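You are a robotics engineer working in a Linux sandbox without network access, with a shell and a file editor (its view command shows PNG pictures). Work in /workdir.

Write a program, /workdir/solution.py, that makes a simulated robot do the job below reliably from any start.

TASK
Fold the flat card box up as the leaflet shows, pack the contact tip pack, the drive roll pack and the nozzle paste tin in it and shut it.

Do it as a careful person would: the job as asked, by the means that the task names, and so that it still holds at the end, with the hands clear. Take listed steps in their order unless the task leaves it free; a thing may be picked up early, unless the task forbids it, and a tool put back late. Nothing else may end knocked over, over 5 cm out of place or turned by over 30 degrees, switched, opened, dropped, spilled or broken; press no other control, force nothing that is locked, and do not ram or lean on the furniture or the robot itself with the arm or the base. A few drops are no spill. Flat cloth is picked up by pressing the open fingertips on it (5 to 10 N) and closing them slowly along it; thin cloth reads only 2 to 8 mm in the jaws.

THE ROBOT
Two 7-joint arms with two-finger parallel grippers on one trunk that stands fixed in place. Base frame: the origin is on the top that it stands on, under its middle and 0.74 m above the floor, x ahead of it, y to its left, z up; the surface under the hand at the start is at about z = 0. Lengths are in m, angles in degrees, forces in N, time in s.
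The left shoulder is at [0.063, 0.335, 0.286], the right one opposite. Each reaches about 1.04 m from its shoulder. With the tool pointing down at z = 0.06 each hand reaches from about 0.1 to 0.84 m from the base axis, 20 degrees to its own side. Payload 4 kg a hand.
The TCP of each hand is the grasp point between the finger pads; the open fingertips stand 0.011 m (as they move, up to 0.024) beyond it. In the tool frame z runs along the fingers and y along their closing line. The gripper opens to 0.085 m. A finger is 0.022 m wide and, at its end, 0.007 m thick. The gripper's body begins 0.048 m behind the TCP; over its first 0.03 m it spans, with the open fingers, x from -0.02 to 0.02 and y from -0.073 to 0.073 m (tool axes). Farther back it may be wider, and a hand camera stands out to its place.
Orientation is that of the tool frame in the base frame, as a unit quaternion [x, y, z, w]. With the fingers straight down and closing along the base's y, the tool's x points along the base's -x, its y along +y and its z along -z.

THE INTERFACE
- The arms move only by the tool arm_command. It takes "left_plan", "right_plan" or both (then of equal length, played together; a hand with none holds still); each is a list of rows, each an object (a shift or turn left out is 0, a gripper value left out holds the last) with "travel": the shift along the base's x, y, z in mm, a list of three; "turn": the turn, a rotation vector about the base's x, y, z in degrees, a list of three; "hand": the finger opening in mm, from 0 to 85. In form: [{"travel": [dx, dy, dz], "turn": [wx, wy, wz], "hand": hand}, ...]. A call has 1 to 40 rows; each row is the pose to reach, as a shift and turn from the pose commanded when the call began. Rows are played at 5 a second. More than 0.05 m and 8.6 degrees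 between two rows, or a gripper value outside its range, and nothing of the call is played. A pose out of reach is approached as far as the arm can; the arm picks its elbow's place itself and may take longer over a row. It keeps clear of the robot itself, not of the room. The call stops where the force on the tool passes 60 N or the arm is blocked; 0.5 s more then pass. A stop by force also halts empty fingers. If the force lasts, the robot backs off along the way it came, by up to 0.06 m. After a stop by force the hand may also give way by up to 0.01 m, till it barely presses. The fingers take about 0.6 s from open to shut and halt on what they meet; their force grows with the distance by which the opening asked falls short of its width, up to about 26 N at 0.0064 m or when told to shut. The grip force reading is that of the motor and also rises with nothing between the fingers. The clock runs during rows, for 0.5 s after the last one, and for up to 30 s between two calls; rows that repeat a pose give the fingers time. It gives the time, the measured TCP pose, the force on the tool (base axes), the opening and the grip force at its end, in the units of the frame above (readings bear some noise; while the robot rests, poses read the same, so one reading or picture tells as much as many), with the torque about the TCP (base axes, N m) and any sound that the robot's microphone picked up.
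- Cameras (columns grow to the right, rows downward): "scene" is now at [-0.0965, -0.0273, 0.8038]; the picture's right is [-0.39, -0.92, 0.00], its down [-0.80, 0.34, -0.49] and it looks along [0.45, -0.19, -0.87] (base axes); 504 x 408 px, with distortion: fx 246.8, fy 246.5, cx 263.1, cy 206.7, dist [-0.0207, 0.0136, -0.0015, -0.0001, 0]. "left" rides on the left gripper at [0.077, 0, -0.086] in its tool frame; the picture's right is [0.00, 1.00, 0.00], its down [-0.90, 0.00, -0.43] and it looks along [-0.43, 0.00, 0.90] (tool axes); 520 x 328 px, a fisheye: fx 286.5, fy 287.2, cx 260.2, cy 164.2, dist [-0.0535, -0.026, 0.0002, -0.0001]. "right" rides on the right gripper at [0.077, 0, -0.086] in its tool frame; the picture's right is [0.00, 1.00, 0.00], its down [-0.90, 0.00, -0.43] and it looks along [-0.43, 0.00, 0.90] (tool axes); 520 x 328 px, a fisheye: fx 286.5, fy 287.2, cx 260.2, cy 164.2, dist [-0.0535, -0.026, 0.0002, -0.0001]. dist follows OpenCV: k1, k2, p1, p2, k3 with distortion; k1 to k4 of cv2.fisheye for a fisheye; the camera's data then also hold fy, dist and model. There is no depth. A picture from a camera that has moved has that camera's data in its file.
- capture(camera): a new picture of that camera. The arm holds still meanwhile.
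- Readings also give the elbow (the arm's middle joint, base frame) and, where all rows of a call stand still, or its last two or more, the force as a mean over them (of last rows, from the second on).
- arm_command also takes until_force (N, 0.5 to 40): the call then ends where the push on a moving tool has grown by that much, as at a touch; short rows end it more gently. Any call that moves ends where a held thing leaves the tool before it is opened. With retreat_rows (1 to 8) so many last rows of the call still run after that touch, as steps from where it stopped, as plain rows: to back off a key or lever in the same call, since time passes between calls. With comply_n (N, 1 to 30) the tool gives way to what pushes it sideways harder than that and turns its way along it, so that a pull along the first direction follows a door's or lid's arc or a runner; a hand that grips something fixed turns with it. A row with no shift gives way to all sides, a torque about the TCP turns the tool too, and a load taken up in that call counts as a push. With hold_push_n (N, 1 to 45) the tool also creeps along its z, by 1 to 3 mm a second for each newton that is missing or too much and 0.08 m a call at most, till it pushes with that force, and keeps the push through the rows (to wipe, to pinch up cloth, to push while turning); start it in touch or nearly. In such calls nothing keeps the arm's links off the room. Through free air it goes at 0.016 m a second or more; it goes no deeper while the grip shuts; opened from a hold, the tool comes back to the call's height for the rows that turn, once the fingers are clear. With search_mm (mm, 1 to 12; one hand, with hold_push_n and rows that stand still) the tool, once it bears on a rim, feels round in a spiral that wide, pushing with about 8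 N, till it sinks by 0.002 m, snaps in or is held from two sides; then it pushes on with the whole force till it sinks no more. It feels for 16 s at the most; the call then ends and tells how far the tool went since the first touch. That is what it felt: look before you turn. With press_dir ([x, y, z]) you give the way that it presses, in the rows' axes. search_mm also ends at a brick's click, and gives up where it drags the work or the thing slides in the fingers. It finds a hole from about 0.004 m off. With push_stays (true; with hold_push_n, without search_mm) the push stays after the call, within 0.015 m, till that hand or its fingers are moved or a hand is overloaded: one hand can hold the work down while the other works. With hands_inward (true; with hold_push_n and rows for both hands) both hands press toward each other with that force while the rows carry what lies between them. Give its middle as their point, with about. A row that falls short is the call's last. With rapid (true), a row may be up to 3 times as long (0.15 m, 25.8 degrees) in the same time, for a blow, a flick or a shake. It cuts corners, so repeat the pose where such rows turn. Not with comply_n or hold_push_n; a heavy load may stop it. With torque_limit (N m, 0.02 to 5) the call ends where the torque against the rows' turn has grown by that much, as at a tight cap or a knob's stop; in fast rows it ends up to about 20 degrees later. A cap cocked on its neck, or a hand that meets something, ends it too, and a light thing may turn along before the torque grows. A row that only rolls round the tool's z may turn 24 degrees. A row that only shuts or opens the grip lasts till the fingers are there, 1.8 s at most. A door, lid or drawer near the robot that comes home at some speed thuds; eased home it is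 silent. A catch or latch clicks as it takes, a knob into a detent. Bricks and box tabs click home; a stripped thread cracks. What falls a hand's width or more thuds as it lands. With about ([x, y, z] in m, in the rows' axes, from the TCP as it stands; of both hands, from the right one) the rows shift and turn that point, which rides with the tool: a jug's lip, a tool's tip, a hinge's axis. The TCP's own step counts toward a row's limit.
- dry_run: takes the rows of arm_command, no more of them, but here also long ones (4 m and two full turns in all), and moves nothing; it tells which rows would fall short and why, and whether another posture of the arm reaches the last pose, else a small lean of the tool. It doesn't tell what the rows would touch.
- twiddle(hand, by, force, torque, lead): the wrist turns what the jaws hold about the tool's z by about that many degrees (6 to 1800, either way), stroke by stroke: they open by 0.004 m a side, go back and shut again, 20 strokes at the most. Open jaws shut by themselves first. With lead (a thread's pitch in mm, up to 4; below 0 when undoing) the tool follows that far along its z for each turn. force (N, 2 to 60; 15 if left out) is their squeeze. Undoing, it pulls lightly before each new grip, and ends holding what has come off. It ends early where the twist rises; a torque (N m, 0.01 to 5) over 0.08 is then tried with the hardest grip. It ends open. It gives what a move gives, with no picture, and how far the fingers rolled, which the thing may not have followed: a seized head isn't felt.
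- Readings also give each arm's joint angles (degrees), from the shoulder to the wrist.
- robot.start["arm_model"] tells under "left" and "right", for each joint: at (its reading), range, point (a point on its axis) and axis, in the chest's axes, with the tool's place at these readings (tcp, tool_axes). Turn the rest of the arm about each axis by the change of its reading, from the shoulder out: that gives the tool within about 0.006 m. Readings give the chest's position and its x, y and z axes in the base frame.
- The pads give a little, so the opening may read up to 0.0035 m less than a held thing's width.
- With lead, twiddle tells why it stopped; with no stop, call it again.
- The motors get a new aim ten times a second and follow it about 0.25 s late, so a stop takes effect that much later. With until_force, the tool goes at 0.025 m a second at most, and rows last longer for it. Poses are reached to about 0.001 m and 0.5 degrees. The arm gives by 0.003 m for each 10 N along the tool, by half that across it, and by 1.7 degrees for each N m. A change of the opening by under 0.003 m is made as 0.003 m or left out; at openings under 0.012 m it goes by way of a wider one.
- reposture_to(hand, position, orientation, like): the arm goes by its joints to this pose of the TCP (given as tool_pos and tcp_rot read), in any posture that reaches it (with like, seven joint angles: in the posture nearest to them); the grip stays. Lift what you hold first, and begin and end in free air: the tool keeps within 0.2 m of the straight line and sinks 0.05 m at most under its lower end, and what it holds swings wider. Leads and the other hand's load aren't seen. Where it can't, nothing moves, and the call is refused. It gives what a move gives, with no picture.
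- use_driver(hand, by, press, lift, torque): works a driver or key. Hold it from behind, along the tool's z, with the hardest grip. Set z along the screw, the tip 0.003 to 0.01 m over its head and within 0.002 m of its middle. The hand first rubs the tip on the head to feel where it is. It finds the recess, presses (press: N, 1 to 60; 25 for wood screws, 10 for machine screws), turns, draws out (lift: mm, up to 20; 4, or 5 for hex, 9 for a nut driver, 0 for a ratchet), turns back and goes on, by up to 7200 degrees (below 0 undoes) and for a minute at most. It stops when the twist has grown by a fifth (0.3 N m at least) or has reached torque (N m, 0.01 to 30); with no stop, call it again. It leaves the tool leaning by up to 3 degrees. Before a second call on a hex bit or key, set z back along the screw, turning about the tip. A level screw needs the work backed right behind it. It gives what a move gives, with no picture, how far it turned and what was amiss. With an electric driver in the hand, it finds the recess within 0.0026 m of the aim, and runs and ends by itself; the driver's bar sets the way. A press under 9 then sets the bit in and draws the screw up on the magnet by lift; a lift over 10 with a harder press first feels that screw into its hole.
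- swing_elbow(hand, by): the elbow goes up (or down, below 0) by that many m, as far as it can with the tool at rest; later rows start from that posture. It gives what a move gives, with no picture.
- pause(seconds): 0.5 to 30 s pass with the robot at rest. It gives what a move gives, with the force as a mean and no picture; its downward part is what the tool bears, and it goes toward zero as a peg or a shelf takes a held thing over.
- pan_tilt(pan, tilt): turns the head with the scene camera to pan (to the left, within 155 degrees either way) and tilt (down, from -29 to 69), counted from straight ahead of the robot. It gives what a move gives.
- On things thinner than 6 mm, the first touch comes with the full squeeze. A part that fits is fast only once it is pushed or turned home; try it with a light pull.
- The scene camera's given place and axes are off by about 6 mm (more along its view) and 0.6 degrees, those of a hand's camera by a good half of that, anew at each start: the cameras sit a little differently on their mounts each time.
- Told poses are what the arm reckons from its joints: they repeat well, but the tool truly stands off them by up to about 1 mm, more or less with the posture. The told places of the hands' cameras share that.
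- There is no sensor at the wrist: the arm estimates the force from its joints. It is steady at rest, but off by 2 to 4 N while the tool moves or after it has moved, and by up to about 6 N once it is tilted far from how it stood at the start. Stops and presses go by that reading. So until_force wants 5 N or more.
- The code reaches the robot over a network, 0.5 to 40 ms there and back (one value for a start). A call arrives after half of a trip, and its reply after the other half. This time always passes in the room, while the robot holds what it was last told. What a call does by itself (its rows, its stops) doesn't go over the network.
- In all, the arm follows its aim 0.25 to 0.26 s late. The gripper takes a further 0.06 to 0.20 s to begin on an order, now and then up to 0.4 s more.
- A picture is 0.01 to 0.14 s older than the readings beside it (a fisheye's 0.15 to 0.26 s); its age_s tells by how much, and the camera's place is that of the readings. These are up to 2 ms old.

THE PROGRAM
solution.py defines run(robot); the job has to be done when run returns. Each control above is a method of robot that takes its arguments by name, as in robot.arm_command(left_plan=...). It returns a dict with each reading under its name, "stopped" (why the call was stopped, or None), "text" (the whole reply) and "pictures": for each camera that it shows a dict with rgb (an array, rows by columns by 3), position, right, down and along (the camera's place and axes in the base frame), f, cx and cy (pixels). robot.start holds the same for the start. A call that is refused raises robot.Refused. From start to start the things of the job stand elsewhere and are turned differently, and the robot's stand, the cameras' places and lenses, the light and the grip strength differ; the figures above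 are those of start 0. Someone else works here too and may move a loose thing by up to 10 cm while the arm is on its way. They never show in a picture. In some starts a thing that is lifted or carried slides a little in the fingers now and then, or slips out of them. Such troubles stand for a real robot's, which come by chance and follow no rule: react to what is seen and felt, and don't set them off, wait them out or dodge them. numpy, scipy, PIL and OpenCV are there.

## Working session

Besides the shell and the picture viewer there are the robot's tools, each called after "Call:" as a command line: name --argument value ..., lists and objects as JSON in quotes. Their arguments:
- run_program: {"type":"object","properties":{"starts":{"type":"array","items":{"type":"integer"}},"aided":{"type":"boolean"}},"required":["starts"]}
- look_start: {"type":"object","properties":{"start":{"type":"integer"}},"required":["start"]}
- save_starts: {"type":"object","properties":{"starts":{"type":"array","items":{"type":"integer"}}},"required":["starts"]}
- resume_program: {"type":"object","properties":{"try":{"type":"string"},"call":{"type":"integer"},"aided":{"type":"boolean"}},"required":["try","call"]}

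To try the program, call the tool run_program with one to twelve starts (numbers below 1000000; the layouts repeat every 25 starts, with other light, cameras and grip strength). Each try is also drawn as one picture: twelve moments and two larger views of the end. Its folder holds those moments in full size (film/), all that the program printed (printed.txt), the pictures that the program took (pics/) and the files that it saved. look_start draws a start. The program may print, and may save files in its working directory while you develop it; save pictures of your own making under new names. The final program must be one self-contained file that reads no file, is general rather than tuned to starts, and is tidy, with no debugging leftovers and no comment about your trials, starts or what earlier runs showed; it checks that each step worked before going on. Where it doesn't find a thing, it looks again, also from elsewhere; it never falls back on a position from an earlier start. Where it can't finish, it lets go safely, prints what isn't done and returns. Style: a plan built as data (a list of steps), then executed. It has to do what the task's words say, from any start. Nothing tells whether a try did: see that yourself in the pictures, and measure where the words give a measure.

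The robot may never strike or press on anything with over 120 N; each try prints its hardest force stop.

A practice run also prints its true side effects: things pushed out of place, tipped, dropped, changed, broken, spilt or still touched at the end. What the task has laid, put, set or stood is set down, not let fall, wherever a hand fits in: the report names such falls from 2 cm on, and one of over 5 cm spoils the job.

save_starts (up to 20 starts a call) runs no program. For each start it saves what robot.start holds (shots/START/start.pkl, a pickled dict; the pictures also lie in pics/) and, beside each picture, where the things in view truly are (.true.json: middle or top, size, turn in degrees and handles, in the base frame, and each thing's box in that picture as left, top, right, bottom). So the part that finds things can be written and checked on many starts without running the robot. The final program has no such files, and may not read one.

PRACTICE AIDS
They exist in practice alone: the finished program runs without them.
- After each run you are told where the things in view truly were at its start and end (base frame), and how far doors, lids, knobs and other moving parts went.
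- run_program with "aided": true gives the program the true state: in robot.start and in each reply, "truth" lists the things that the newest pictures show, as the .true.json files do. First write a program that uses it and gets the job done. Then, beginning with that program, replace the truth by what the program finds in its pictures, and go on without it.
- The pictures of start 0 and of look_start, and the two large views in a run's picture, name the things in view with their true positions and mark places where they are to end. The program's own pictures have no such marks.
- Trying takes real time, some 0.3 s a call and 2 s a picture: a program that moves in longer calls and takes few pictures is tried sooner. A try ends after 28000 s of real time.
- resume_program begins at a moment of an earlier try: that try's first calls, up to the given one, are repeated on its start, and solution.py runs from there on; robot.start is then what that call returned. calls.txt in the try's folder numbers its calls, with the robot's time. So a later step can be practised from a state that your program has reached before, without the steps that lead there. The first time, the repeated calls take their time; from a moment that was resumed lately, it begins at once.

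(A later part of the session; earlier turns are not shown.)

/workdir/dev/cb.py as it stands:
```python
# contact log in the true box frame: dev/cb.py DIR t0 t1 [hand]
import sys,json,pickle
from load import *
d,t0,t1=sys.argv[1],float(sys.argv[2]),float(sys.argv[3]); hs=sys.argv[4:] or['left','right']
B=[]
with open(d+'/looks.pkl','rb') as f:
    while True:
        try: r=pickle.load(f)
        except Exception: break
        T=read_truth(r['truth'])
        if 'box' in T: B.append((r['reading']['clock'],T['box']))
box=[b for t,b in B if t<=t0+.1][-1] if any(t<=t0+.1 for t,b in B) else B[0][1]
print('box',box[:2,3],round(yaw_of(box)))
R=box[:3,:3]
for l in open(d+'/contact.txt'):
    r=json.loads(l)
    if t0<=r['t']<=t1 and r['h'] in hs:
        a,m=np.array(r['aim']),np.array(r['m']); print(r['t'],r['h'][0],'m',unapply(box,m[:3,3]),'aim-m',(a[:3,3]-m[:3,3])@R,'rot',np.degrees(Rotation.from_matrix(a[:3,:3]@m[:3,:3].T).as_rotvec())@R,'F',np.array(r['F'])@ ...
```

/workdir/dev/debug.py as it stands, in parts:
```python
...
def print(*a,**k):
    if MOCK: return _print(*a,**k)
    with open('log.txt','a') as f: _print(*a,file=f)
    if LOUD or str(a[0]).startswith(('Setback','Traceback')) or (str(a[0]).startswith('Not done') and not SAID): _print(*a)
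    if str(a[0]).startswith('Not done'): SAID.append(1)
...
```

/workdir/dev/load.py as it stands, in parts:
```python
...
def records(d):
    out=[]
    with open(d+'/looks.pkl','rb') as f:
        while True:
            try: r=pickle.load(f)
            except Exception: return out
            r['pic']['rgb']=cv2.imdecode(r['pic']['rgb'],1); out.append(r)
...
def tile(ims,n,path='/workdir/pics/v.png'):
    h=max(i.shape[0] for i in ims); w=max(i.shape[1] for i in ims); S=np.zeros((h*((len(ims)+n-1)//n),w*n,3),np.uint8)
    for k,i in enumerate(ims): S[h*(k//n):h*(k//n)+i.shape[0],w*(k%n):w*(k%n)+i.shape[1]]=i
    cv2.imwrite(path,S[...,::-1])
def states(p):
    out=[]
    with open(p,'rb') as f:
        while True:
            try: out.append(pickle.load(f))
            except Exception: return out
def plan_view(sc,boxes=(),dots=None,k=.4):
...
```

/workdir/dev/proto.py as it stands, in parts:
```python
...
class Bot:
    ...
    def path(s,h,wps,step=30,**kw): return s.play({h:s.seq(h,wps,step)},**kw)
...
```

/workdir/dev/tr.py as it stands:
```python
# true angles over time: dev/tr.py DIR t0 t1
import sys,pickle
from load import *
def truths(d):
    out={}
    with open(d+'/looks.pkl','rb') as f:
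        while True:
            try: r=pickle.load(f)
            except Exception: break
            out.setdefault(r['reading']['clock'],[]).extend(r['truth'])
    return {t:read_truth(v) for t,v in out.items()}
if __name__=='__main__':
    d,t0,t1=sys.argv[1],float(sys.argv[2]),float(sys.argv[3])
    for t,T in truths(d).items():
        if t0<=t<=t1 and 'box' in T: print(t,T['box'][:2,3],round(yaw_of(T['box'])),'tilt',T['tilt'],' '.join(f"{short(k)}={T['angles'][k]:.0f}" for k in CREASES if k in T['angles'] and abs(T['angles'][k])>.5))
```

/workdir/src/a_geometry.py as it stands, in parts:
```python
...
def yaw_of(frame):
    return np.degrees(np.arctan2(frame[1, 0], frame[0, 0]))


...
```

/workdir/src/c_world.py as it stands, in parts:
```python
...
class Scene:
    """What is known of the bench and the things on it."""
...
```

```bash
cd /workdir && for s in 6 7 10 13 14 17 20 24; do echo == $s; grep -h "^choice\|top lag\|catch off" runs/070_start$s/log.txt | grep -B1 -A1 "catch off" | grep -v "^--" | sed 's/hold \[/h[/; s/choice //' | paste - - - | cut -c1-220; done; grep -v "stops so far" runs/070_start14/log.txt | sed -n 54,90p
```

```text
== 6
raise the right side 0.82 right [153.5   0.    3. ] [ 0.   0.2 -1. ] h[-25.    0.   10.1] [-0.  -0.6 -0.8]	   catch off -3.7 [13.9  0.7  5.4] table -0.1	   top lag 3.8 8.6
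raise the left side 0.81 right [-153.5    0.     3. ] [ 0.  -0.2 -1. ] h[50.   0.   6.1] [ 0.   0.4 -0.9]	   catch off -2.8 [15.7  1.7  3.1] table -0.2	   top lag 4.5 7.8
roll the front wall over the ears and lock it 0.83 left [   0. -202.    3.] [ 0.  0. -1.] h[ 0.  45.   7.5] [-0.  -0.6 -0.8]	   catch off -2.9 [12.2 -0.7  4. ] table 0.0	   top lag 1.3 1.2
== 7
raise the right side 0.79 right [153.5   0.    3. ] [ 0.   0.2 -1. ] h[ 0.   0.  10.1] [-0.  -0.6 -0.8]	   catch off -4.2 [13.9  0.1  6.5] table -0.3	   top lag 3.8 7.2
raise the left side 0.86 right [-153.5  -30.     3. ] [ 0.  0. -1.] h[ 25.  -30.    7.8] [-0.4  0.  -0.9]	   catch off -3.1 [15.  -0.2  4.5] table -0.2	   top lag 5.3 10.7
roll the front wall over the ears and lock it 0.73 left [   0. -202.    3.] [-0.4  0.  -0.9] h[ 0.  25.   7.8] [ 0.3 -0.3 -0.9]	   catch off -2.7 [12.9  0.   2.5] table 0.0	   top lag 7.1 10.3
== 10
raise the right side 0.86 left [153.5  30.    3. ] [ 0.  0. -1.] h[-50.   30.    7.8] [ 0.3  0.3 -0.9]	   catch off -3.0 [14.9  0.7  3.8] table -0.1	   top lag 0.3 0.9
raise the right side 0.86 left [153.5  30.    3. ] [ 0.  0. -1.] h[-50.   30.    7.8] [ 0.3  0.3 -0.9]	   catch off -2.6 [14.5  1.6  6.1] table -0.4	   top lag 5.7 12.0
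raise the left side 0.78 right [-153.5  -30.     3. ] [ 0.   0.2 -1. ] h[ 50.  -30.    5.3] [-0.2  0.  -1. ]	   catch off -1.9 [12.3 -1.1  3.2] table -0.3	   top lag 3.4 7.9
roll the front wall over the ears and lock it 0.82 left [   0. -202.    3.] [ 0.  0. -1.] h[ 0.  45.   7.5] [-0.  -0.6 -0.8]	   catch off -2.7 [16.5 -0.7  4.8] table -0.3	   top lag 0.9 3.3
== 13
raise the left side 0.83 left [-153.5  -30.     3. ] [ 0.  0. -1.] h[ 50.  -30.   10.1] [-0.6  0.  -0.8]	   catch off -2.8 [15.5  0.6  4.3] table -0.1	   top lag 6.0 10.4
raise the right side 0.84 left [153.5  30.    3. ] [ 0.  0. -1.] h[-50.   30.    7.5] [ 0.   0.6 -0.8]	   catch off -2.4 [14.5  0.5  4.4] table 0.0	   top lag 3.4 11.0
roll the front wall over the ears and lock it 0.74 right [   0. -202.    3.] [-0.4  0.  -0.9] h[ 0.  25.   7.8] [-0.  -0.4 -0.9]	   catch off -2.1 [16.7 -1.3  4.1] table -0.1	   top lag 1.0 3.1
fold the back wall up and lay the lid back 0.57 left [  0. 332.   3.] [-0.2  0.  -1. ] h[0.  0.  7.8] [-0.3  0.3 -0.9]	   catch off -2.6 [14.9 -2.9  3.8] table 0.0	   top lag 2.5 8.6
fold the lid's left wing 0.61 left [-141.  200.    3.] [ 0.   0.2 -1. ] h[ 50.  185.    7.8] [-0.4  0.  -0.9]	   catch off -2.3 [15.7 -1.   2.8] table -0.3	   top lag 4.1 7.8
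fold the lid's right wing 0.47 left [141. 220.   3.] [ 0.  -0.4 -0.9] h[-50.  220.    6.1] [ 0.   0.4 -0.9]	   catch off -2.5 [17.6  1.   4.2] table -0.0	   top lag 10.4 9.1
== 14
raise the right side 0.9 left [153.5   0.    3. ] [ 0.  0. -1.] h[-50.    0.    7.8] [ 0.3  0.3 -0.9]	   catch off -2.5 [13.7  0.3  4.8] table 0.1	   top lag 5.9 11.7
raise the left side 0.83 right [-153.5    0.     3. ] [ 0.   0.2 -1. ] h[50.   0.   5.3] [-0.2  0.  -1. ]	   catch off -2.2 [14.6 -0.1  4.6] table -0.3	   top lag 3.1 7.6
roll the front wall over the ears and lock it 0.74 right [ -15. -202.    3.] [ 0.2  0.  -1. ] h[ 0.  25.   7.8] [-0.3 -0.3 -0.9]	   catch off -2.4 [14.6  1.4  3.1] table -0.2	   top lag 6.2 9.9
fold the back wall up and lay the lid back 0.66 left [ 25. 332.   3.] [-0.4  0.  -0.9] h[25.   0.   7.8] [ 0.   0.4 -0.9]	   catch off -3.0 [13.3 -1.3  5.8] table 0.2	   top lag -0.5 0.1
fold the back wall up and lay the lid back 0.66 left [ 25. 332.   3.] [-0.4  0.  -0.9] h[25.   0.   7.8] [ 0.   0.4 -0.9]	   catch off -0.4 [13.9 -0.9  3.9] table 0.2	   top lag 0.2 1.6
fold the back wall up and lay the lid back 0.63 left [ 25. 332.   3.] [-0.4  0.  -0.9] h[25.   0.   7.8] [ 0.   0.4 -0.9]	   catch off -0.4 [14.  -1.2  5.2] table 0.3	   top lag 0.9 1.5
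== 17
raise the right side 0.86 left [153.5  30.    3. ] [ 0.  0. -1.] h[-50.   30.    7.8] [ 0.3  0.3 -0.9]	   catch off -2.5 [16.3  0.3  5.6] table -0.3	   top lag 4.3 10.0
raise the left side 0.82 left [-153.5  -30.     3. ] [ 0.  0. -1.] h[ 50.  -30.    7.5] [-0.  -0.6 -0.8]	   catch off -2.3 [13.1  1.8  5.7] table -0.1	   top lag 3.2 9.6
roll the front wall over the ears and lock it 0.74 right [   0. -202.    3.] [-0.4  0.  -0.9] h[ 0.  25.   7.8] [ 0.3 -0.3 -0.9]	   catch off -1.8 [13.3 -0.   5.8] table -0.0	   top lag 0.8 4.7
fold the back wall up and lay the lid back 0.43 left [-25. 332.   3.] [-0.2  0.  -1. ] h[-25.    0.    7.8] [-0.3  0.3 -0.9]	   catch off -2.6 [15.8 -1.8  8.3] table -0.1	   top lag 2.5 8.4
fold the lid's left wing 0.64 left [-141.  200.    3.] [ 0.   0.2 -1. ] h[ 50.  185.    5.3] [-0.1  0.1 -1. ]	   catch off -2.2 [15.   0.   5.2] table -0.3	   top lag 4.1 10.0
fold the lid's right wing 0.83 left [141. 200.   3.] [ 0.   0.2 -1. ] h[-25.  200.    7.8] [ 0.4 -0.  -0.9]	   catch off -2.5 [14.5 -1.4  6.8] table -0.4	   top lag 4.8 9.9
== 20
raise the right side 0.86 right [153.5 -30.    3. ] [ 0.  0. -1.] h[-50.  -30.    7.8] [ 0.4 -0.  -0.9]	   catch off -2.6 [15.   0.6  2.6] table 0.1	   top lag -0.2 -0.6
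== 24
raise the right side 0.86 left [153.5  30.    3. ] [ 0.  0. -1.] h[-50.   30.    7.5] [ 0.   0.6 -0.8]	   catch off -2.6 [15.7 -0.4  5.5] table 0.0	   top lag 5.7 12.2
raise the left side 0.63 right [-153.5  -30.     3. ] [ 0.   0.2 -1. ] h[ 50.  -30.    5.3] [-0.2  0.  -1. ]	   catch off -1.8 [14.3  0.7  4.6] table -0.1	   top lag 3.4 8.0
roll the front wall over the ears and lock it 0.54 left [ -15. -202.    3.] [-0.4  0.  -0.9] h[ 0.  25.   7.8] [ 0.3 -0.3 -0.9]	   catch off -2.7 [16.8  2.3  4.6] table -0.1	   top lag 9.0 8.0
  look 26 t451 1.5 m0.98 sd1.0 err [0.2 0. ] -0.2
  look 27 t460 1.5 m0.98 sd1.1 err [-0.1 -0.3] -0.1
choice fold the back wall up and lay the lid back 0.66 left [ 25. 332.   3.] [-0.4  0.  -0.9] hold [25.   0.   7.8] [ 0.   0.4 -0.9]
  look 28 t478 1.5 m0.98 sd0.8 err [-0.4 -0. ] -0.3
   catch off -3.0 [13.3 -1.3  5.8] table 0.2
   top lag -0.5 0.1
Setback: the finger slipped off the card's edge
  look 29 t497 1.5 m0.98 sd0.9 err [-0.3  0.3] -0.5 back 0(0) c103 lid 0(-1) c66 flap 19(16) c15
Setback: it did not work out to fold the back wall up and lay the lid back
choice fold the back wall up and lay the lid back 0.66 left [ 25. 332.   3.] [-0.4  0.  -0.9] hold [25.   0.   7.8] [ 0.   0.4 -0.9]
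  look 30 t501 1.5 m0.98 sd0.8 err [-0.3  0.3] -0.5
   catch off -0.4 [13.9 -0.9  3.9] table 0.2
   top lag 0.2 1.6
Setback: the fingers missed the lid's flap
  look 31 t530 1.5 m0.98 sd0.9 err [-0.   0.5] 0.4 back 0(0) c135 lid 0(-0) c106 flap 20 c5
Setback: it did not work out to fold the back wall up and lay the lid back
choice fold the back wall up and lay the lid back 0.63 left [ 25. 332.   3.] [-0.4  0.  -0.9] hold [25.   0.   7.8] [ 0.   0.4 -0.9]
  look 32 t538 1.5 m0.98 sd0.8 err [-0.4  0.4] 0.3
   catch off -0.4 [14.  -1.2  5.2] table 0.3
   top lag 0.9 1.5
Setback: the fingers missed the lid's flap
  look 33 t567 1.5 m0.98 sd0.9 err [0.3 0.7] -0.6 back 0(0) c92 lid 0(-0) c70 flap 74 c30
Setback: it did not work out to fold the back wall up and lay the lid back
choice fold the back wall up and lay the lid back 0.59 left [ 25. 332.   3.] [-0.4  0.  -0.9] hold [25.   0.   7.8] [ 0.   0.4 -0.9]
  look 34 t576 1.5 m0.97 sd0.8 err [0.1 0.8] -0.6
Setback: the fingers missed the lid's flap
  look 35 t594 1.5 m0.98 sd0.9 err [0.1 0.5] -0.6 back 0(0) c196 lid 0(-0) c173 flap 74 c31
Setback: it did not work out to fold the back wall up and lay the lid back
choice fold the back wall up and lay the lid back 0.58 left [ 25. 332.   3.] [-0.4  0.  -0.9] hold [25.   0.   7.8] [ 0.   0.4 -0.9]
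  look 36 t602 1.5 m0.97 sd0.8 err [0.3 0.7] -0.6
Setback: the fingers missed the lid's flap
  look 37 t620 1.5 m0.98 sd0.9 err [0.4 0.7] -0.6 back 0(0) c192 lid 0(-0) c170 flap 74 c28
Setback: it did not work out to fold the back wall up and lay the lid back
choice fold the back wall up and lay the lid back 0.58 left [ 25. 332.   3.] [-0.4  0.  -0.9] hold [25.   0.   7.8] [ 0.   0.4 -0.9]
  look 38 t629 1.5 m0.97 sd0.8 err [0.2 0.5] -0.6
Setback: the fingers missed the lid's flap
  look 39 t647 1.5 m0.98 sd0.9 err [0.1 0.3] -0.6 back 0(0) c198 lid 0(-0) c177 flap 74 c30
```

```bash
cd /workdir && grep -v "stops so far" runs/070_start20/log.txt | head -50; export OMP_NUM_THREADS=1; python dev/tr.py runs/070_start20 0 250 | cut -c1-150; python - <<'EOF'
import sys; sys.path.insert(0,'dev')
from load import *
S=states('runs/070_start20/states.pkl')
ims=[]
for s in S[1:4]:
    sc=Scene(); sc.__dict__.update(s['scene']); ims.append(plan_view(sc)); print(s['clock'],sc.bench[:2,3],yaw_of(sc.bench),sc.bench_half,sc.box[:2,3],yaw_of(sc.box))
tile(ims,3)
EOF
```

```text
  items 0 con 44.0/-19 dri 29.1/49
  look 1 t16 afresh m0.97 sd4.5 err [ 1.2 -1.5] 0.2
  look 2 t40 1.5 m0.98 sd3.1 err [ 1.1 -0.6] 0.2
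  look 3 t52 1.5 m0.98 sd1.4 err [0.4 0.5] 0.0
  look 4 t61 1.5 m0.98 sd1.9 err [0.1 0.9] 0.0
  look 5 t73 1.5 m0.97 sd1.3 err [-0.5 -0.9] 0.1
  items 6 con 1.7/3 dri 11.9/23 noz 5.0/0
slide right 0.92 [-110.  132.] 0 DRAG
  look 7 t92 1.5 m0.97 sd1.3 err [-1.1 -0.2] 0.1
  look 8 t103 1.5 m0.97 sd1.4 err [-0.9 -0.3] 0.5
choice raise the right side 0.86 right [153.5 -30.    3. ] [ 0.  0. -1.] hold [-50.  -30.    7.8] [ 0.4 -0.  -0.9]
  look 9 t115 1.5 m0.97 sd1.1 err [-0.5 -0.2] 0.3
   catch off -2.6 [15.   0.6  2.6] table 0.1
   top lag -0.2 -0.6
Setback: the finger slipped off the card's edge
  look 10 t134 1.5 m0.81 sd1.2 err [0.1 0.7] -0.5 TILT 3 Rside 0(-10)! c-51? Rbear 0(0) c-41? Rfear -1(0) c-30?
   inspect Rside
  look 11 t155 1.5 m0.81 sd1.0 err [1.3 0.1] 0.1 TILT 3 Rside 0(-10)! c82 Rbear 2(0) c10 Rfear 2(0) c20
Setback: it did not work out to raise the right side
choice raise the right side 0.78 right [153.5 -30.    3. ] [ 0.   0.2 -1. ] hold [-50.  -30.   10.1] [ 0.5  0.5 -0.8]
  look 12 t175 LOST 6 m0.77 sd1.0 err [1.3 0.1] 0.1 TILT 3 Rside 0(-10)! c53 Rbear 2(0) c12 Rfear 2(0) c12
Setback: the box is not where it was
  look 13 t204 afresh m0.95 sd2.0 err [0.2 0.5] 0.3 TILT 3 Rside 0(-10)!
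  look 14 t216 1.5 m0.84 sd1.5 err [-0.2  0.2] 0.1 TILT 3 Rside -0(-10)!
Setback: it did not work out to raise the right side
choice raise the right side 0.78 right [153.5 -30.    3. ] [ 0.   0.2 -1. ] hold [-50.  -30.   10.1] [ 0.5  0.5 -0.8]
  look 15 t226 LOST 6 m0.77 sd1.5 err [-0.2  0.2] 0.1 TILT 3 Rside -0(-10)! c74 Rbear 2(0) c12 Rfear 1(0) c11
Setback: the box is not where it was
  look 16 t255 afresh m0.96 sd2.0 err [ 0.2 -0. ] 0.3 TILT 3 Rside -1(-10)!
  look 17 t267 1.5 m0.86 sd1.5 err [-0.1  0.1] 0.2 TILT 3 Rside -1(-10)!
Setback: it did not work out to raise the right side
choice raise the right side 0.78 right [153.5 -30.    3. ] [ 0.   0.2 -1. ] hold [-50.  -30.   10.1] [ 0.5  0.5 -0.8]
  look 18 t280 LOST 6 m0.76 sd1.5 err [-0.1  0.1] 0.2 TILT 3 Rside -1(-10)! c74 Rbear 2(0) c11 Rfear 1(0) c13
Setback: the box is not where it was
  look 19 t309 afresh m0.96 sd1.9 err [0.4 0.3] 0.3 TILT 3 Rside -1(-10)!
  look 20 t320 1.5 m0.86 sd1.4 err [0.2 0.3] 0.2 TILT 3 Rside -1(-10)!
Setback: it did not work out to raise the right side
choice raise the right side 0.78 right [153.5 -30.    3. ] [ 0.   0.2 -1. ] hold [-50.  -30.   10.1] [ 0.5  0.5 -0.8]
  look 21 t333 LOST 6 m0.77 sd1.4 err [0.2 0.3] 0.2 TILT 3 Rside -1(-10)! c72 Rbear 2(0) c13 Rfear 1(0) c12
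Setback: the box is not where it was
  look 22 t362 afresh m0.95 sd1.9 err [-0.1 -0.2] 0.2 TILT 3 Rside -1(-10)!
  look 23 t373 1.5 m0.83 sd1.4 err [0.1 0.2] 0.2 TILT 3 Rside -1(-10)!
Setback: it did not work out to raise the right side
choice raise the right side 0.78 right [153.5 -30.    3. ] [ 0.   0.2 -1. ] hold [-50.  -30.   10.1] [ 0.5  0.5 -0.8]
  look 24 t384 LOST 6 m0.75 sd1.4 err [0.1 0.2] 0.2 TILT 3 Rside -1(-10)! c69 Rbear 2(0) c13 Rfear 1(0) c13
Setback: the box is not where it was
  look 25 t414 afresh m0.96 sd1.9 err [0.5 0.6] 0.2 TILT 3 Rside -1(-10)!
  look 26 t425 1.5 m0.86 sd1.4 err [0.3 0.4] 0.2 TILT 3 Rside -1(-10)!
Setback: it did not work out to raise the right side
choice raise the right side 0.78 right [153.5 -30.    3. ] [ 0.   0.2 -1. ] hold [-50.  -30.   10.1] [ 0.5  0.5 -0.8]
4.2 [150. 168.] 171 tilt 0 
7.1 [150. 168.] 171 tilt 0 
10.0 [150. 168.] 171 tilt 0 
12.9 [150. 168.] 171 tilt 0 
15.9 [150. 168.] 171 tilt 0 
40.0 [150. 168.] 171 tilt 0 
52.5 [150. 168.] 171 tilt 0 
61.3 [150. 168.] 171 tilt 0 
72.6 [150. 168.] 171 tilt 0 
91.7 [150. 168.] 171 tilt 0 
102.9 [232.  41.] 167 tilt 0 Lside=1
115.2 [232.  41.] 167 tilt 0 Lside=1
134.3 [244.   37.1] 168 tilt 3 Rside=-10 Lside=1
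155.2 [244.   37.1] 168 tilt 3 Rside=-10
175.2 [244.   37.1] 168 tilt 3 Rside=-10 Lside=1
192.6 [244.   37.1] 168 tilt 3 Rside=-10 Lside=1
195.5 [244.   37.1] 168 tilt 3 Rside=-10 Lside=1
198.5 [244.   37.1] 168 tilt 3 Rside=-10 Lside=1
201.4 [244.   37.1] 168 tilt 3 Rside=-10 Lside=1
204.3 [244.   37.1] 168 tilt 3 Rside=-10 Lside=1
215.8 [244.   37.1] 168 tilt 3 Rside=-10 Lside=1
226.3 [244.   37.1] 168 tilt 3 Rside=-10 Lside=1
243.5 [244.   37.1] 168 tilt 3 Rside=-10 Lside=1
246.5 [244.   37.1] 168 tilt 3 Rside=-10 Lside=1
249.4 [244.   37.1] 168 tilt 3 Rside=-10 Lside=1
133.3 [-58.  149.1] 90.0 [696.9 358. ] [232.6  41.1] 167.31514932041767
155.2 [-58.  149.1] 90.0 [696.9 358. ] [242.8  37.2] 168.1449233869371
175.2 [-58.  149.1] 90.0 [696.9 358. ] [242.8  37.2] 168.1449233869371
```

```bash
cd /workdir && export OMP_NUM_THREADS=1; python dev/cb.py runs/070_start20 115 134; python dev/cb.py runs/070_start14 478 567 left; python - <<'EOF'
import sys; sys.path.insert(0,'dev')
from load import *
R=records('runs/070_start14')
tile([r['pic']['rgb'] for r in R if r['n'] in (29,31,33)],3)
EOF
```

```text
box [232.  41.] 167
115.2 l m [-50.6 -30.2  82.5] aim-m [ 0.  -0.5  0.3] rot [-0.1  0.   0.1] F [1.7 1.  2.4] w 0.0 
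115.2 r m [152.7 -29.2  80.4] aim-m [ 0.2  0.3 -0.4] rot [ 0.1  0.1 -0.2] F [-1.   1.3 -0.1] w 0.0 
116.8 l m [-50.3 -30.1  13.5] aim-m [-0.1 -0.4  0.4] rot [-0.1  0.2 -0.1] F [-0.2 -0.1  2.6] w 0.0 
116.8 r m [152.7 -29.2  80.4] aim-m [ 0.2  0.3 -0.4] rot [ 0.1  0.1 -0.2] F [-1.   1.3  0. ] w 0.0 
118.3 l m [-48.9 -31.5   6.7] aim-m [  2.1  -1.1 -13.6] rot [-0.2 -0.1 -0. ] F [ 1.6  0.3 34.8] w 0.0 
118.3 r m [152.7 -29.3  80.4] aim-m [ 0.2  0.3 -0.4] rot [ 0.2  0.  -0.2] F [-1.1  1.3  0. ] w 0.0 
119.0 l m [-48.9 -31.5   6.7] aim-m [  2.   -1.  -14.5] rot [-0.2 -0.1 -0. ] F [ 2.  -0.2 37.6] w 0.0 
119.0 r m [152.7 -29.3  80.4] aim-m [ 0.2  0.3 -0.4] rot [ 0.2  0.  -0.2] F [-1.1  1.4 -0.2] w 0.0 
120.2 l m [-48.9 -31.5   6.7] aim-m [  2.   -1.  -14.5] rot [-0.2 -0.1 -0. ] F [ 2.   0.1 37.4] w 0.0 
120.2 r m [152.9 -29.8   7.9] aim-m [0.3 0.5 0.1] rot [-0.1  0.1  0.2] F [0.3 1.8 0.3] w 0.0 
121.3 l m [-48.9 -31.5   6.7] aim-m [  2.   -1.  -14.5] rot [-0.2 -0.1 -0. ] F [ 1.8  0.  37.6] w 0.0 
121.3 r m [152.6 -28.9   0.1] aim-m [ 0.4  0.4 -2.2] rot [0.  0.  0.2] F [-0.2  2.3  6. ] w 0.0 
122.2 l m [-48.9 -31.5   6.7] aim-m [  2.   -1.  -14.5] rot [-0.2 -0.1 -0. ] F [ 1.9  0.1 37.5] w 0.0 
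122.2 r m [146.6 -29.1   0.2] aim-m [-0.8  0.1 -1.2] rot [-0.   0.2  0.1] F [3.1 1.  2.3] w 0.0 
123.1 l m [-49.  -31.5   6.7] aim-m [  2.2  -1.1 -14.5] rot [-0.2 -0.1 -0. ] F [ 1.8  0.3 37.5] w 0.0 
123.1 r m [143.9 -29.3   0. ] aim-m [-7.5  0.6 -1.9] rot [ 0.1  0.7 -0.3] F [13.6  1.6  3.5] w 0.0 
123.8 l m [-49.1 -31.4   6.7] aim-m [  2.3  -1.2 -14.5] rot [-0.3 -0.1 -0.2] F [ 1.7  0.7 37.5] w 0.0 
123.8 r m [143.5 -29.2   0. ] aim-m [-9.1  0.5 -2.3] rot [ 0.1  0.8 -0.3] F [15.   0.7  2.6] w 0.0 
128.0 l m [-61.4 -31.    3.7] aim-m [ 14.5  -1.5 -11.5] rot [-0.6 -2.  -0.5] F [-15.6   0.1  26.1] w 0.0 
128.0 r m [106.4 -26.9  44.7] aim-m [-0.2 -0.7  0.2] rot [-0.4  0.3  0.1] F [-1.5  0.5 -0.1] w 0.0 
129.5 l m [-61.2 -31.1   2.9] aim-m [ 14.3  -1.5 -10.7] rot [-0.5 -1.7 -0.5] F [-14.8  -0.1  23.3] w 0.0 
129.5 r m [146.3 -29.   29.5] aim-m [-0.2 -0.4  0.2] rot [-0.1 -0.1  0.1] F [-0.5  1.4  0.3] w 0.0 
131.6 l m [-61.4 -31.5  80. ] aim-m [ 0.2  0.4 -0. ] rot [0.1 0.  0. ] F [0.1 2.3 1.3] w 0.0 
131.6 r m [146.2 -29.   29.7] aim-m [ 0.  -0.4 -0. ] rot [-0.2 -0.   0.2] F [-0.4  1.4  0.1] w 0.0 
133.3 l m [-61.3 -31.3  79.6] aim-m [0.1 0.3 0.4] rot [0.1 0.  0. ] F [-0.   1.9  1.3] w 0.0 
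133.3 r m [146.3 -29.2  80.1] aim-m [-0.2  0.2 -0.1] rot [0.2 0.  0. ] F [ 0.6  2.2 -0.9] w 0.0 
box [ 413. -360.] 75
478.0 l m [ 25.6 331.7  80.5] aim-m [ 0.1 -0.  -0.5] rot [ 0.1 -0.   0.1] F [-0.6 -0.2  0.2] w 0.0 
479.7 l m [ 25.6 331.7  80.5] aim-m [ 0.1 -0.  -0.5] rot [ 0.1 -0.   0.1] F [-0.5 -0.1  0.2] w 0.0 
481.2 l m [ 25.7 331.6  80.6] aim-m [-0.  -0.  -0.6] rot [ 0.2 -0.1  0. ] F [-0.5 -0.   0.2] w 0.0 
482.4 l m [ 26.6 331.7  12.6] aim-m [-0.5  0.1 -0.1] rot [ 0.1 -0.2  0. ] F [ 0.4 -0.1  0.8] w 0.0 
483.6 l m [ 26.6 331.7   4.6] aim-m [ 0.5  0.7 -2.9] rot [ 0.3 -0.3 -0.1] F [ 2.2 -0.4  6.4] w 0.0 
484.7 l m [ 26.9 324.6   4.7] aim-m [-0.3 -0.3 -1.2] rot [ 0.  -0.1  0. ] F [ 2.6 -0.   3.4] w 0.0 
485.8 l m [ 27.  322.3   4.7] aim-m [  0.2 -11.1  -0.2] rot [-0.8 -0.   0.7] F [-0.2 11.6  3.5] w 0.0 
486.6 l m [ 27.1 321.7   4.7] aim-m [  0.2 -12.9  -0.6] rot [-0.9 -0.   0.7] F [ 1.4 13.3  5.8] w 0.0 
490.7 l m [ 28.8 289.   40.7] aim-m [-0.5  0.1  0.5] rot [ 0.1 -0.  -0.1] F [-0.9 -0.1  0.1] w 0.0 
492.2 l m [ 26.5 324.9  30.4] aim-m [-0.4  0.1  0.7] rot [ 0.2 -0.1 -0.1] F [-0.9 -0.5  0.8] w 0.0 
493.7 l m [ 26.2 325.1  80.8] aim-m [ 0.3 -0.1 -0.8] rot [ 0. -0.  0.] F [ 1.2 -1.3 -0.3] w 0.0 
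495.9 l m [ 26.2 324.9  80.3] aim-m [ 0.4  0.1 -0.3] rot [-0.1  0.1  0. ] F [ 1.3 -1.2 -0.3] w 0.0 
496.9 l m [ 26.2 324.9  80.3] aim-m [ 0.4  0.1 -0.3] rot [-0.1  0.1  0. ] F [ 1.3 -1.3 -0.3] w 0.0 
499.4 l m [ 26.2 324.9  80.3] aim-m [ 0.4  0.1 -0.3] rot [-0.1  0.1  0. ] F [ 1.2 -1.2 -0.4] w 0.0 
500.1 l m [ 26.2 324.9  80.3] aim-m [ 0.4  0.1 -0.3] rot [-0.1  0.1  0. ] F [ 1.4 -1.3 -0.4] w 0.0 
501.1 l m [ 26.2 324.9  80.3] aim-m [ 0.4  0.1 -0.3] rot [-0.1  0.1  0. ] F [ 1.2 -1.2 -0.4] w 0.0 
502.8 l m [ 26.2 324.9  80.3] aim-m [ 0.4  0.1 -0.3] rot [-0.1  0.1  0. ] F [ 1.3 -1.2 -0.3] w 0.0 
504.4 l m [ 26.1 324.8  80.4] aim-m [ 0.4  0.1 -0.4] rot [ 0. -0.  0.] F [ 1.2 -1.2 -0.3] w 0.0 
505.5 l m [ 27.5 327.8  13.1] aim-m [ 0.3  0.1 -0.6] rot [ 0.2 -0.1 -0.4] F [-1.9  0.9  0.8] w 0.0 
506.6 l m [ 28.  328.2   4.7] aim-m [ 0.8  0.2 -3. ] rot [ 0.2 -0.3 -0.3] F [0.4 2.2 5.9] w 0.0 
507.7 l m [ 27.6 324.4   4.5] aim-m [ 0.6 -4.1 -0.9] rot [-0.2 -0.2  0.2] F [-0.3  5.3  2.2] w 0.0 
508.9 l m [ 28.6 320.5   4.7] aim-m [  0.  -13.   -0.1] rot [-0.9 -0.   0.6] F [ 1.  13.9  3.9] w 0.0 
513.0 l m [ 30.  286.8  41.5] aim-m [-0.1 -0.1 -0.2] rot [-0.  -0.1 -0.1] F [-1.3  0.1  1.7] w 0.0 
514.5 l m [ 27.5 323.2  30.8] aim-m [ 0.2 -0.5  0.4] rot [-0.  -0.2 -0.1] F [-0.3 -0.9  0.1] w 0.0 
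516.7 l m [ 24.8 287.5   8.3] aim-m [-0.5 -0.2  0.1] rot [ 0.2 -0.  -0. ] F [ 0.  -1.2  0.8] w 69.9 
523.3 l m [ 26.8 200.9 157.8] aim-m [-0.2  0.4 -0.3] rot [ 0.3  0.2 -0.1] F [-1.2 -0.4  0.4] w 0.0 
526.4 l m [ 24.9  18.6 213.6] aim-m [ 0.1 -0.2 -0.2] rot [ 0.1 -0.  -0.1] F [-0.6  0.5  0.2] w 0.0 
528.5 l m [ 24.9  18.6 213.2] aim-m [ 0.1 -0.2  0.2] rot [ 0.1 -0.  -0.1] F [-0.6  0.5  0. ] w 0.0 
529.5 l m [ 24.9  18.5 213.3] aim-m [ 0.  -0.1  0.1] rot [ 0.1 -0.  -0.1] F [-0.7  0.5  0.1] w 0.0 
532.0 l m [ 24.9  18.6 213.3] aim-m [ 0.1 -0.2  0.1] rot [ 0.1 -0.  -0.1] F [-0.6  0.5  0. ] w 0.0 
535.3 l m [ 10.3 290.2  92. ] aim-m [-0.5 -0.4 -0. ] rot [ 0.1 -0.1 -0.1] F [-0.3 -1.3 -0.2] w 0.0 
536.4 l m [ 28.7 323.8  80.7] aim-m [-0.1  0.2 -0.7] rot [ 0.  -0.2  0. ] F [-0.9 -0.4  0. ] w 0.0 
537.1 l m [ 28.6 323.7  80.4] aim-m [-0.   0.3 -0.4] rot [-0.1 -0.2  0. ] F [-1.  -0.5  0.1] w 0.0 
538.1 l m [ 28.6 323.7  80.4] aim-m [-0.   0.3 -0.4] rot [-0.1 -0.2  0. ] F [-1.  -0.5  0.1] w 0.0 
539.9 l m [ 28.6 323.7  80.4] aim-m [-0.   0.3 -0.4] rot [-0.1 -0.2  0. ] F [-0.9 -0.5  0.1] w 0.0 
541.4 l m [ 28.7 323.7  80.5] aim-m [-0.1  0.3 -0.5] rot [ 0.  -0.1  0. ] F [-1.  -0.4  0. ] w 0.0 
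542.1 l m [ 28.7 323.7  80.6] aim-m [-0.1  0.3 -0.6] rot [ 0.  -0.1  0. ] F [-1.  -0.5  0.1] w 0.0 
543.2 l m [ 28.8 323.6  12.6] aim-m [-0.1  0.3 -0.1] rot [-0.1 -0.1 -0.1] F [ 0.9 -0.4 -0.2] w 0.0 
544.4 l m [ 28.9 324.6   4.7] aim-m [ 0.8 -0.2 -3. ] rot [-0.  -0.3  0. ] F [-0.2  1.   3.7] w 0.0 
545.5 l m [ 29.5 319.6   4.5] aim-m [-0.3 -3.3 -0.9] rot [-0.3 -0.1  0.2] F [1.9 4.8 3.4] w 0.0 
546.6 l m [ 29.1 316.3   5.4] aim-m [  0.6 -13.   -0.7] rot [-0.8 -0.   0.8] F [ 1.3 14.   5.2] w 0.0 
550.8 l m [ 30.  285.9  41.2] aim-m [ 0.6 -3.2  0.1] rot [-0.3 -0.1  0.2] F [-1.4  2.8  0.7] w 0.0 
552.3 l m [ 29.4 319.   31.2] aim-m [-0.8 -0.4  0. ] rot [ 0.  -0.1 -0. ] F [-0.5  0.4 -0.4] w 0.0 
554.4 l m [ 25.4 283.9   9.6] aim-m [-0.3 -0.6 -1.2] rot [ 0.2 -0.1  0.1] F [-1.2  2.1  0.6] w 70.7 
560.9 l m [ 28.  197.2 157.1] aim-m [-0.8  0.1  0.3] rot [-0.   0.1 -0.1] F [-0.1 -0.4 -1.1] w 0.0 
564.1 l m [ 25.2  14.6 213.9] aim-m [-0.2 -0.2 -0.5] rot [-0.1 -0.2 -0. ] F [ 0.1 -0.9  0.5] w 0.0 
566.2 l m [ 25.2  14.7 213.5] aim-m [-0.2 -0.3 -0.1] rot [-0.1 -0.2 -0. ] F [ 0.  -0.9  0.4] w 0.0 
```

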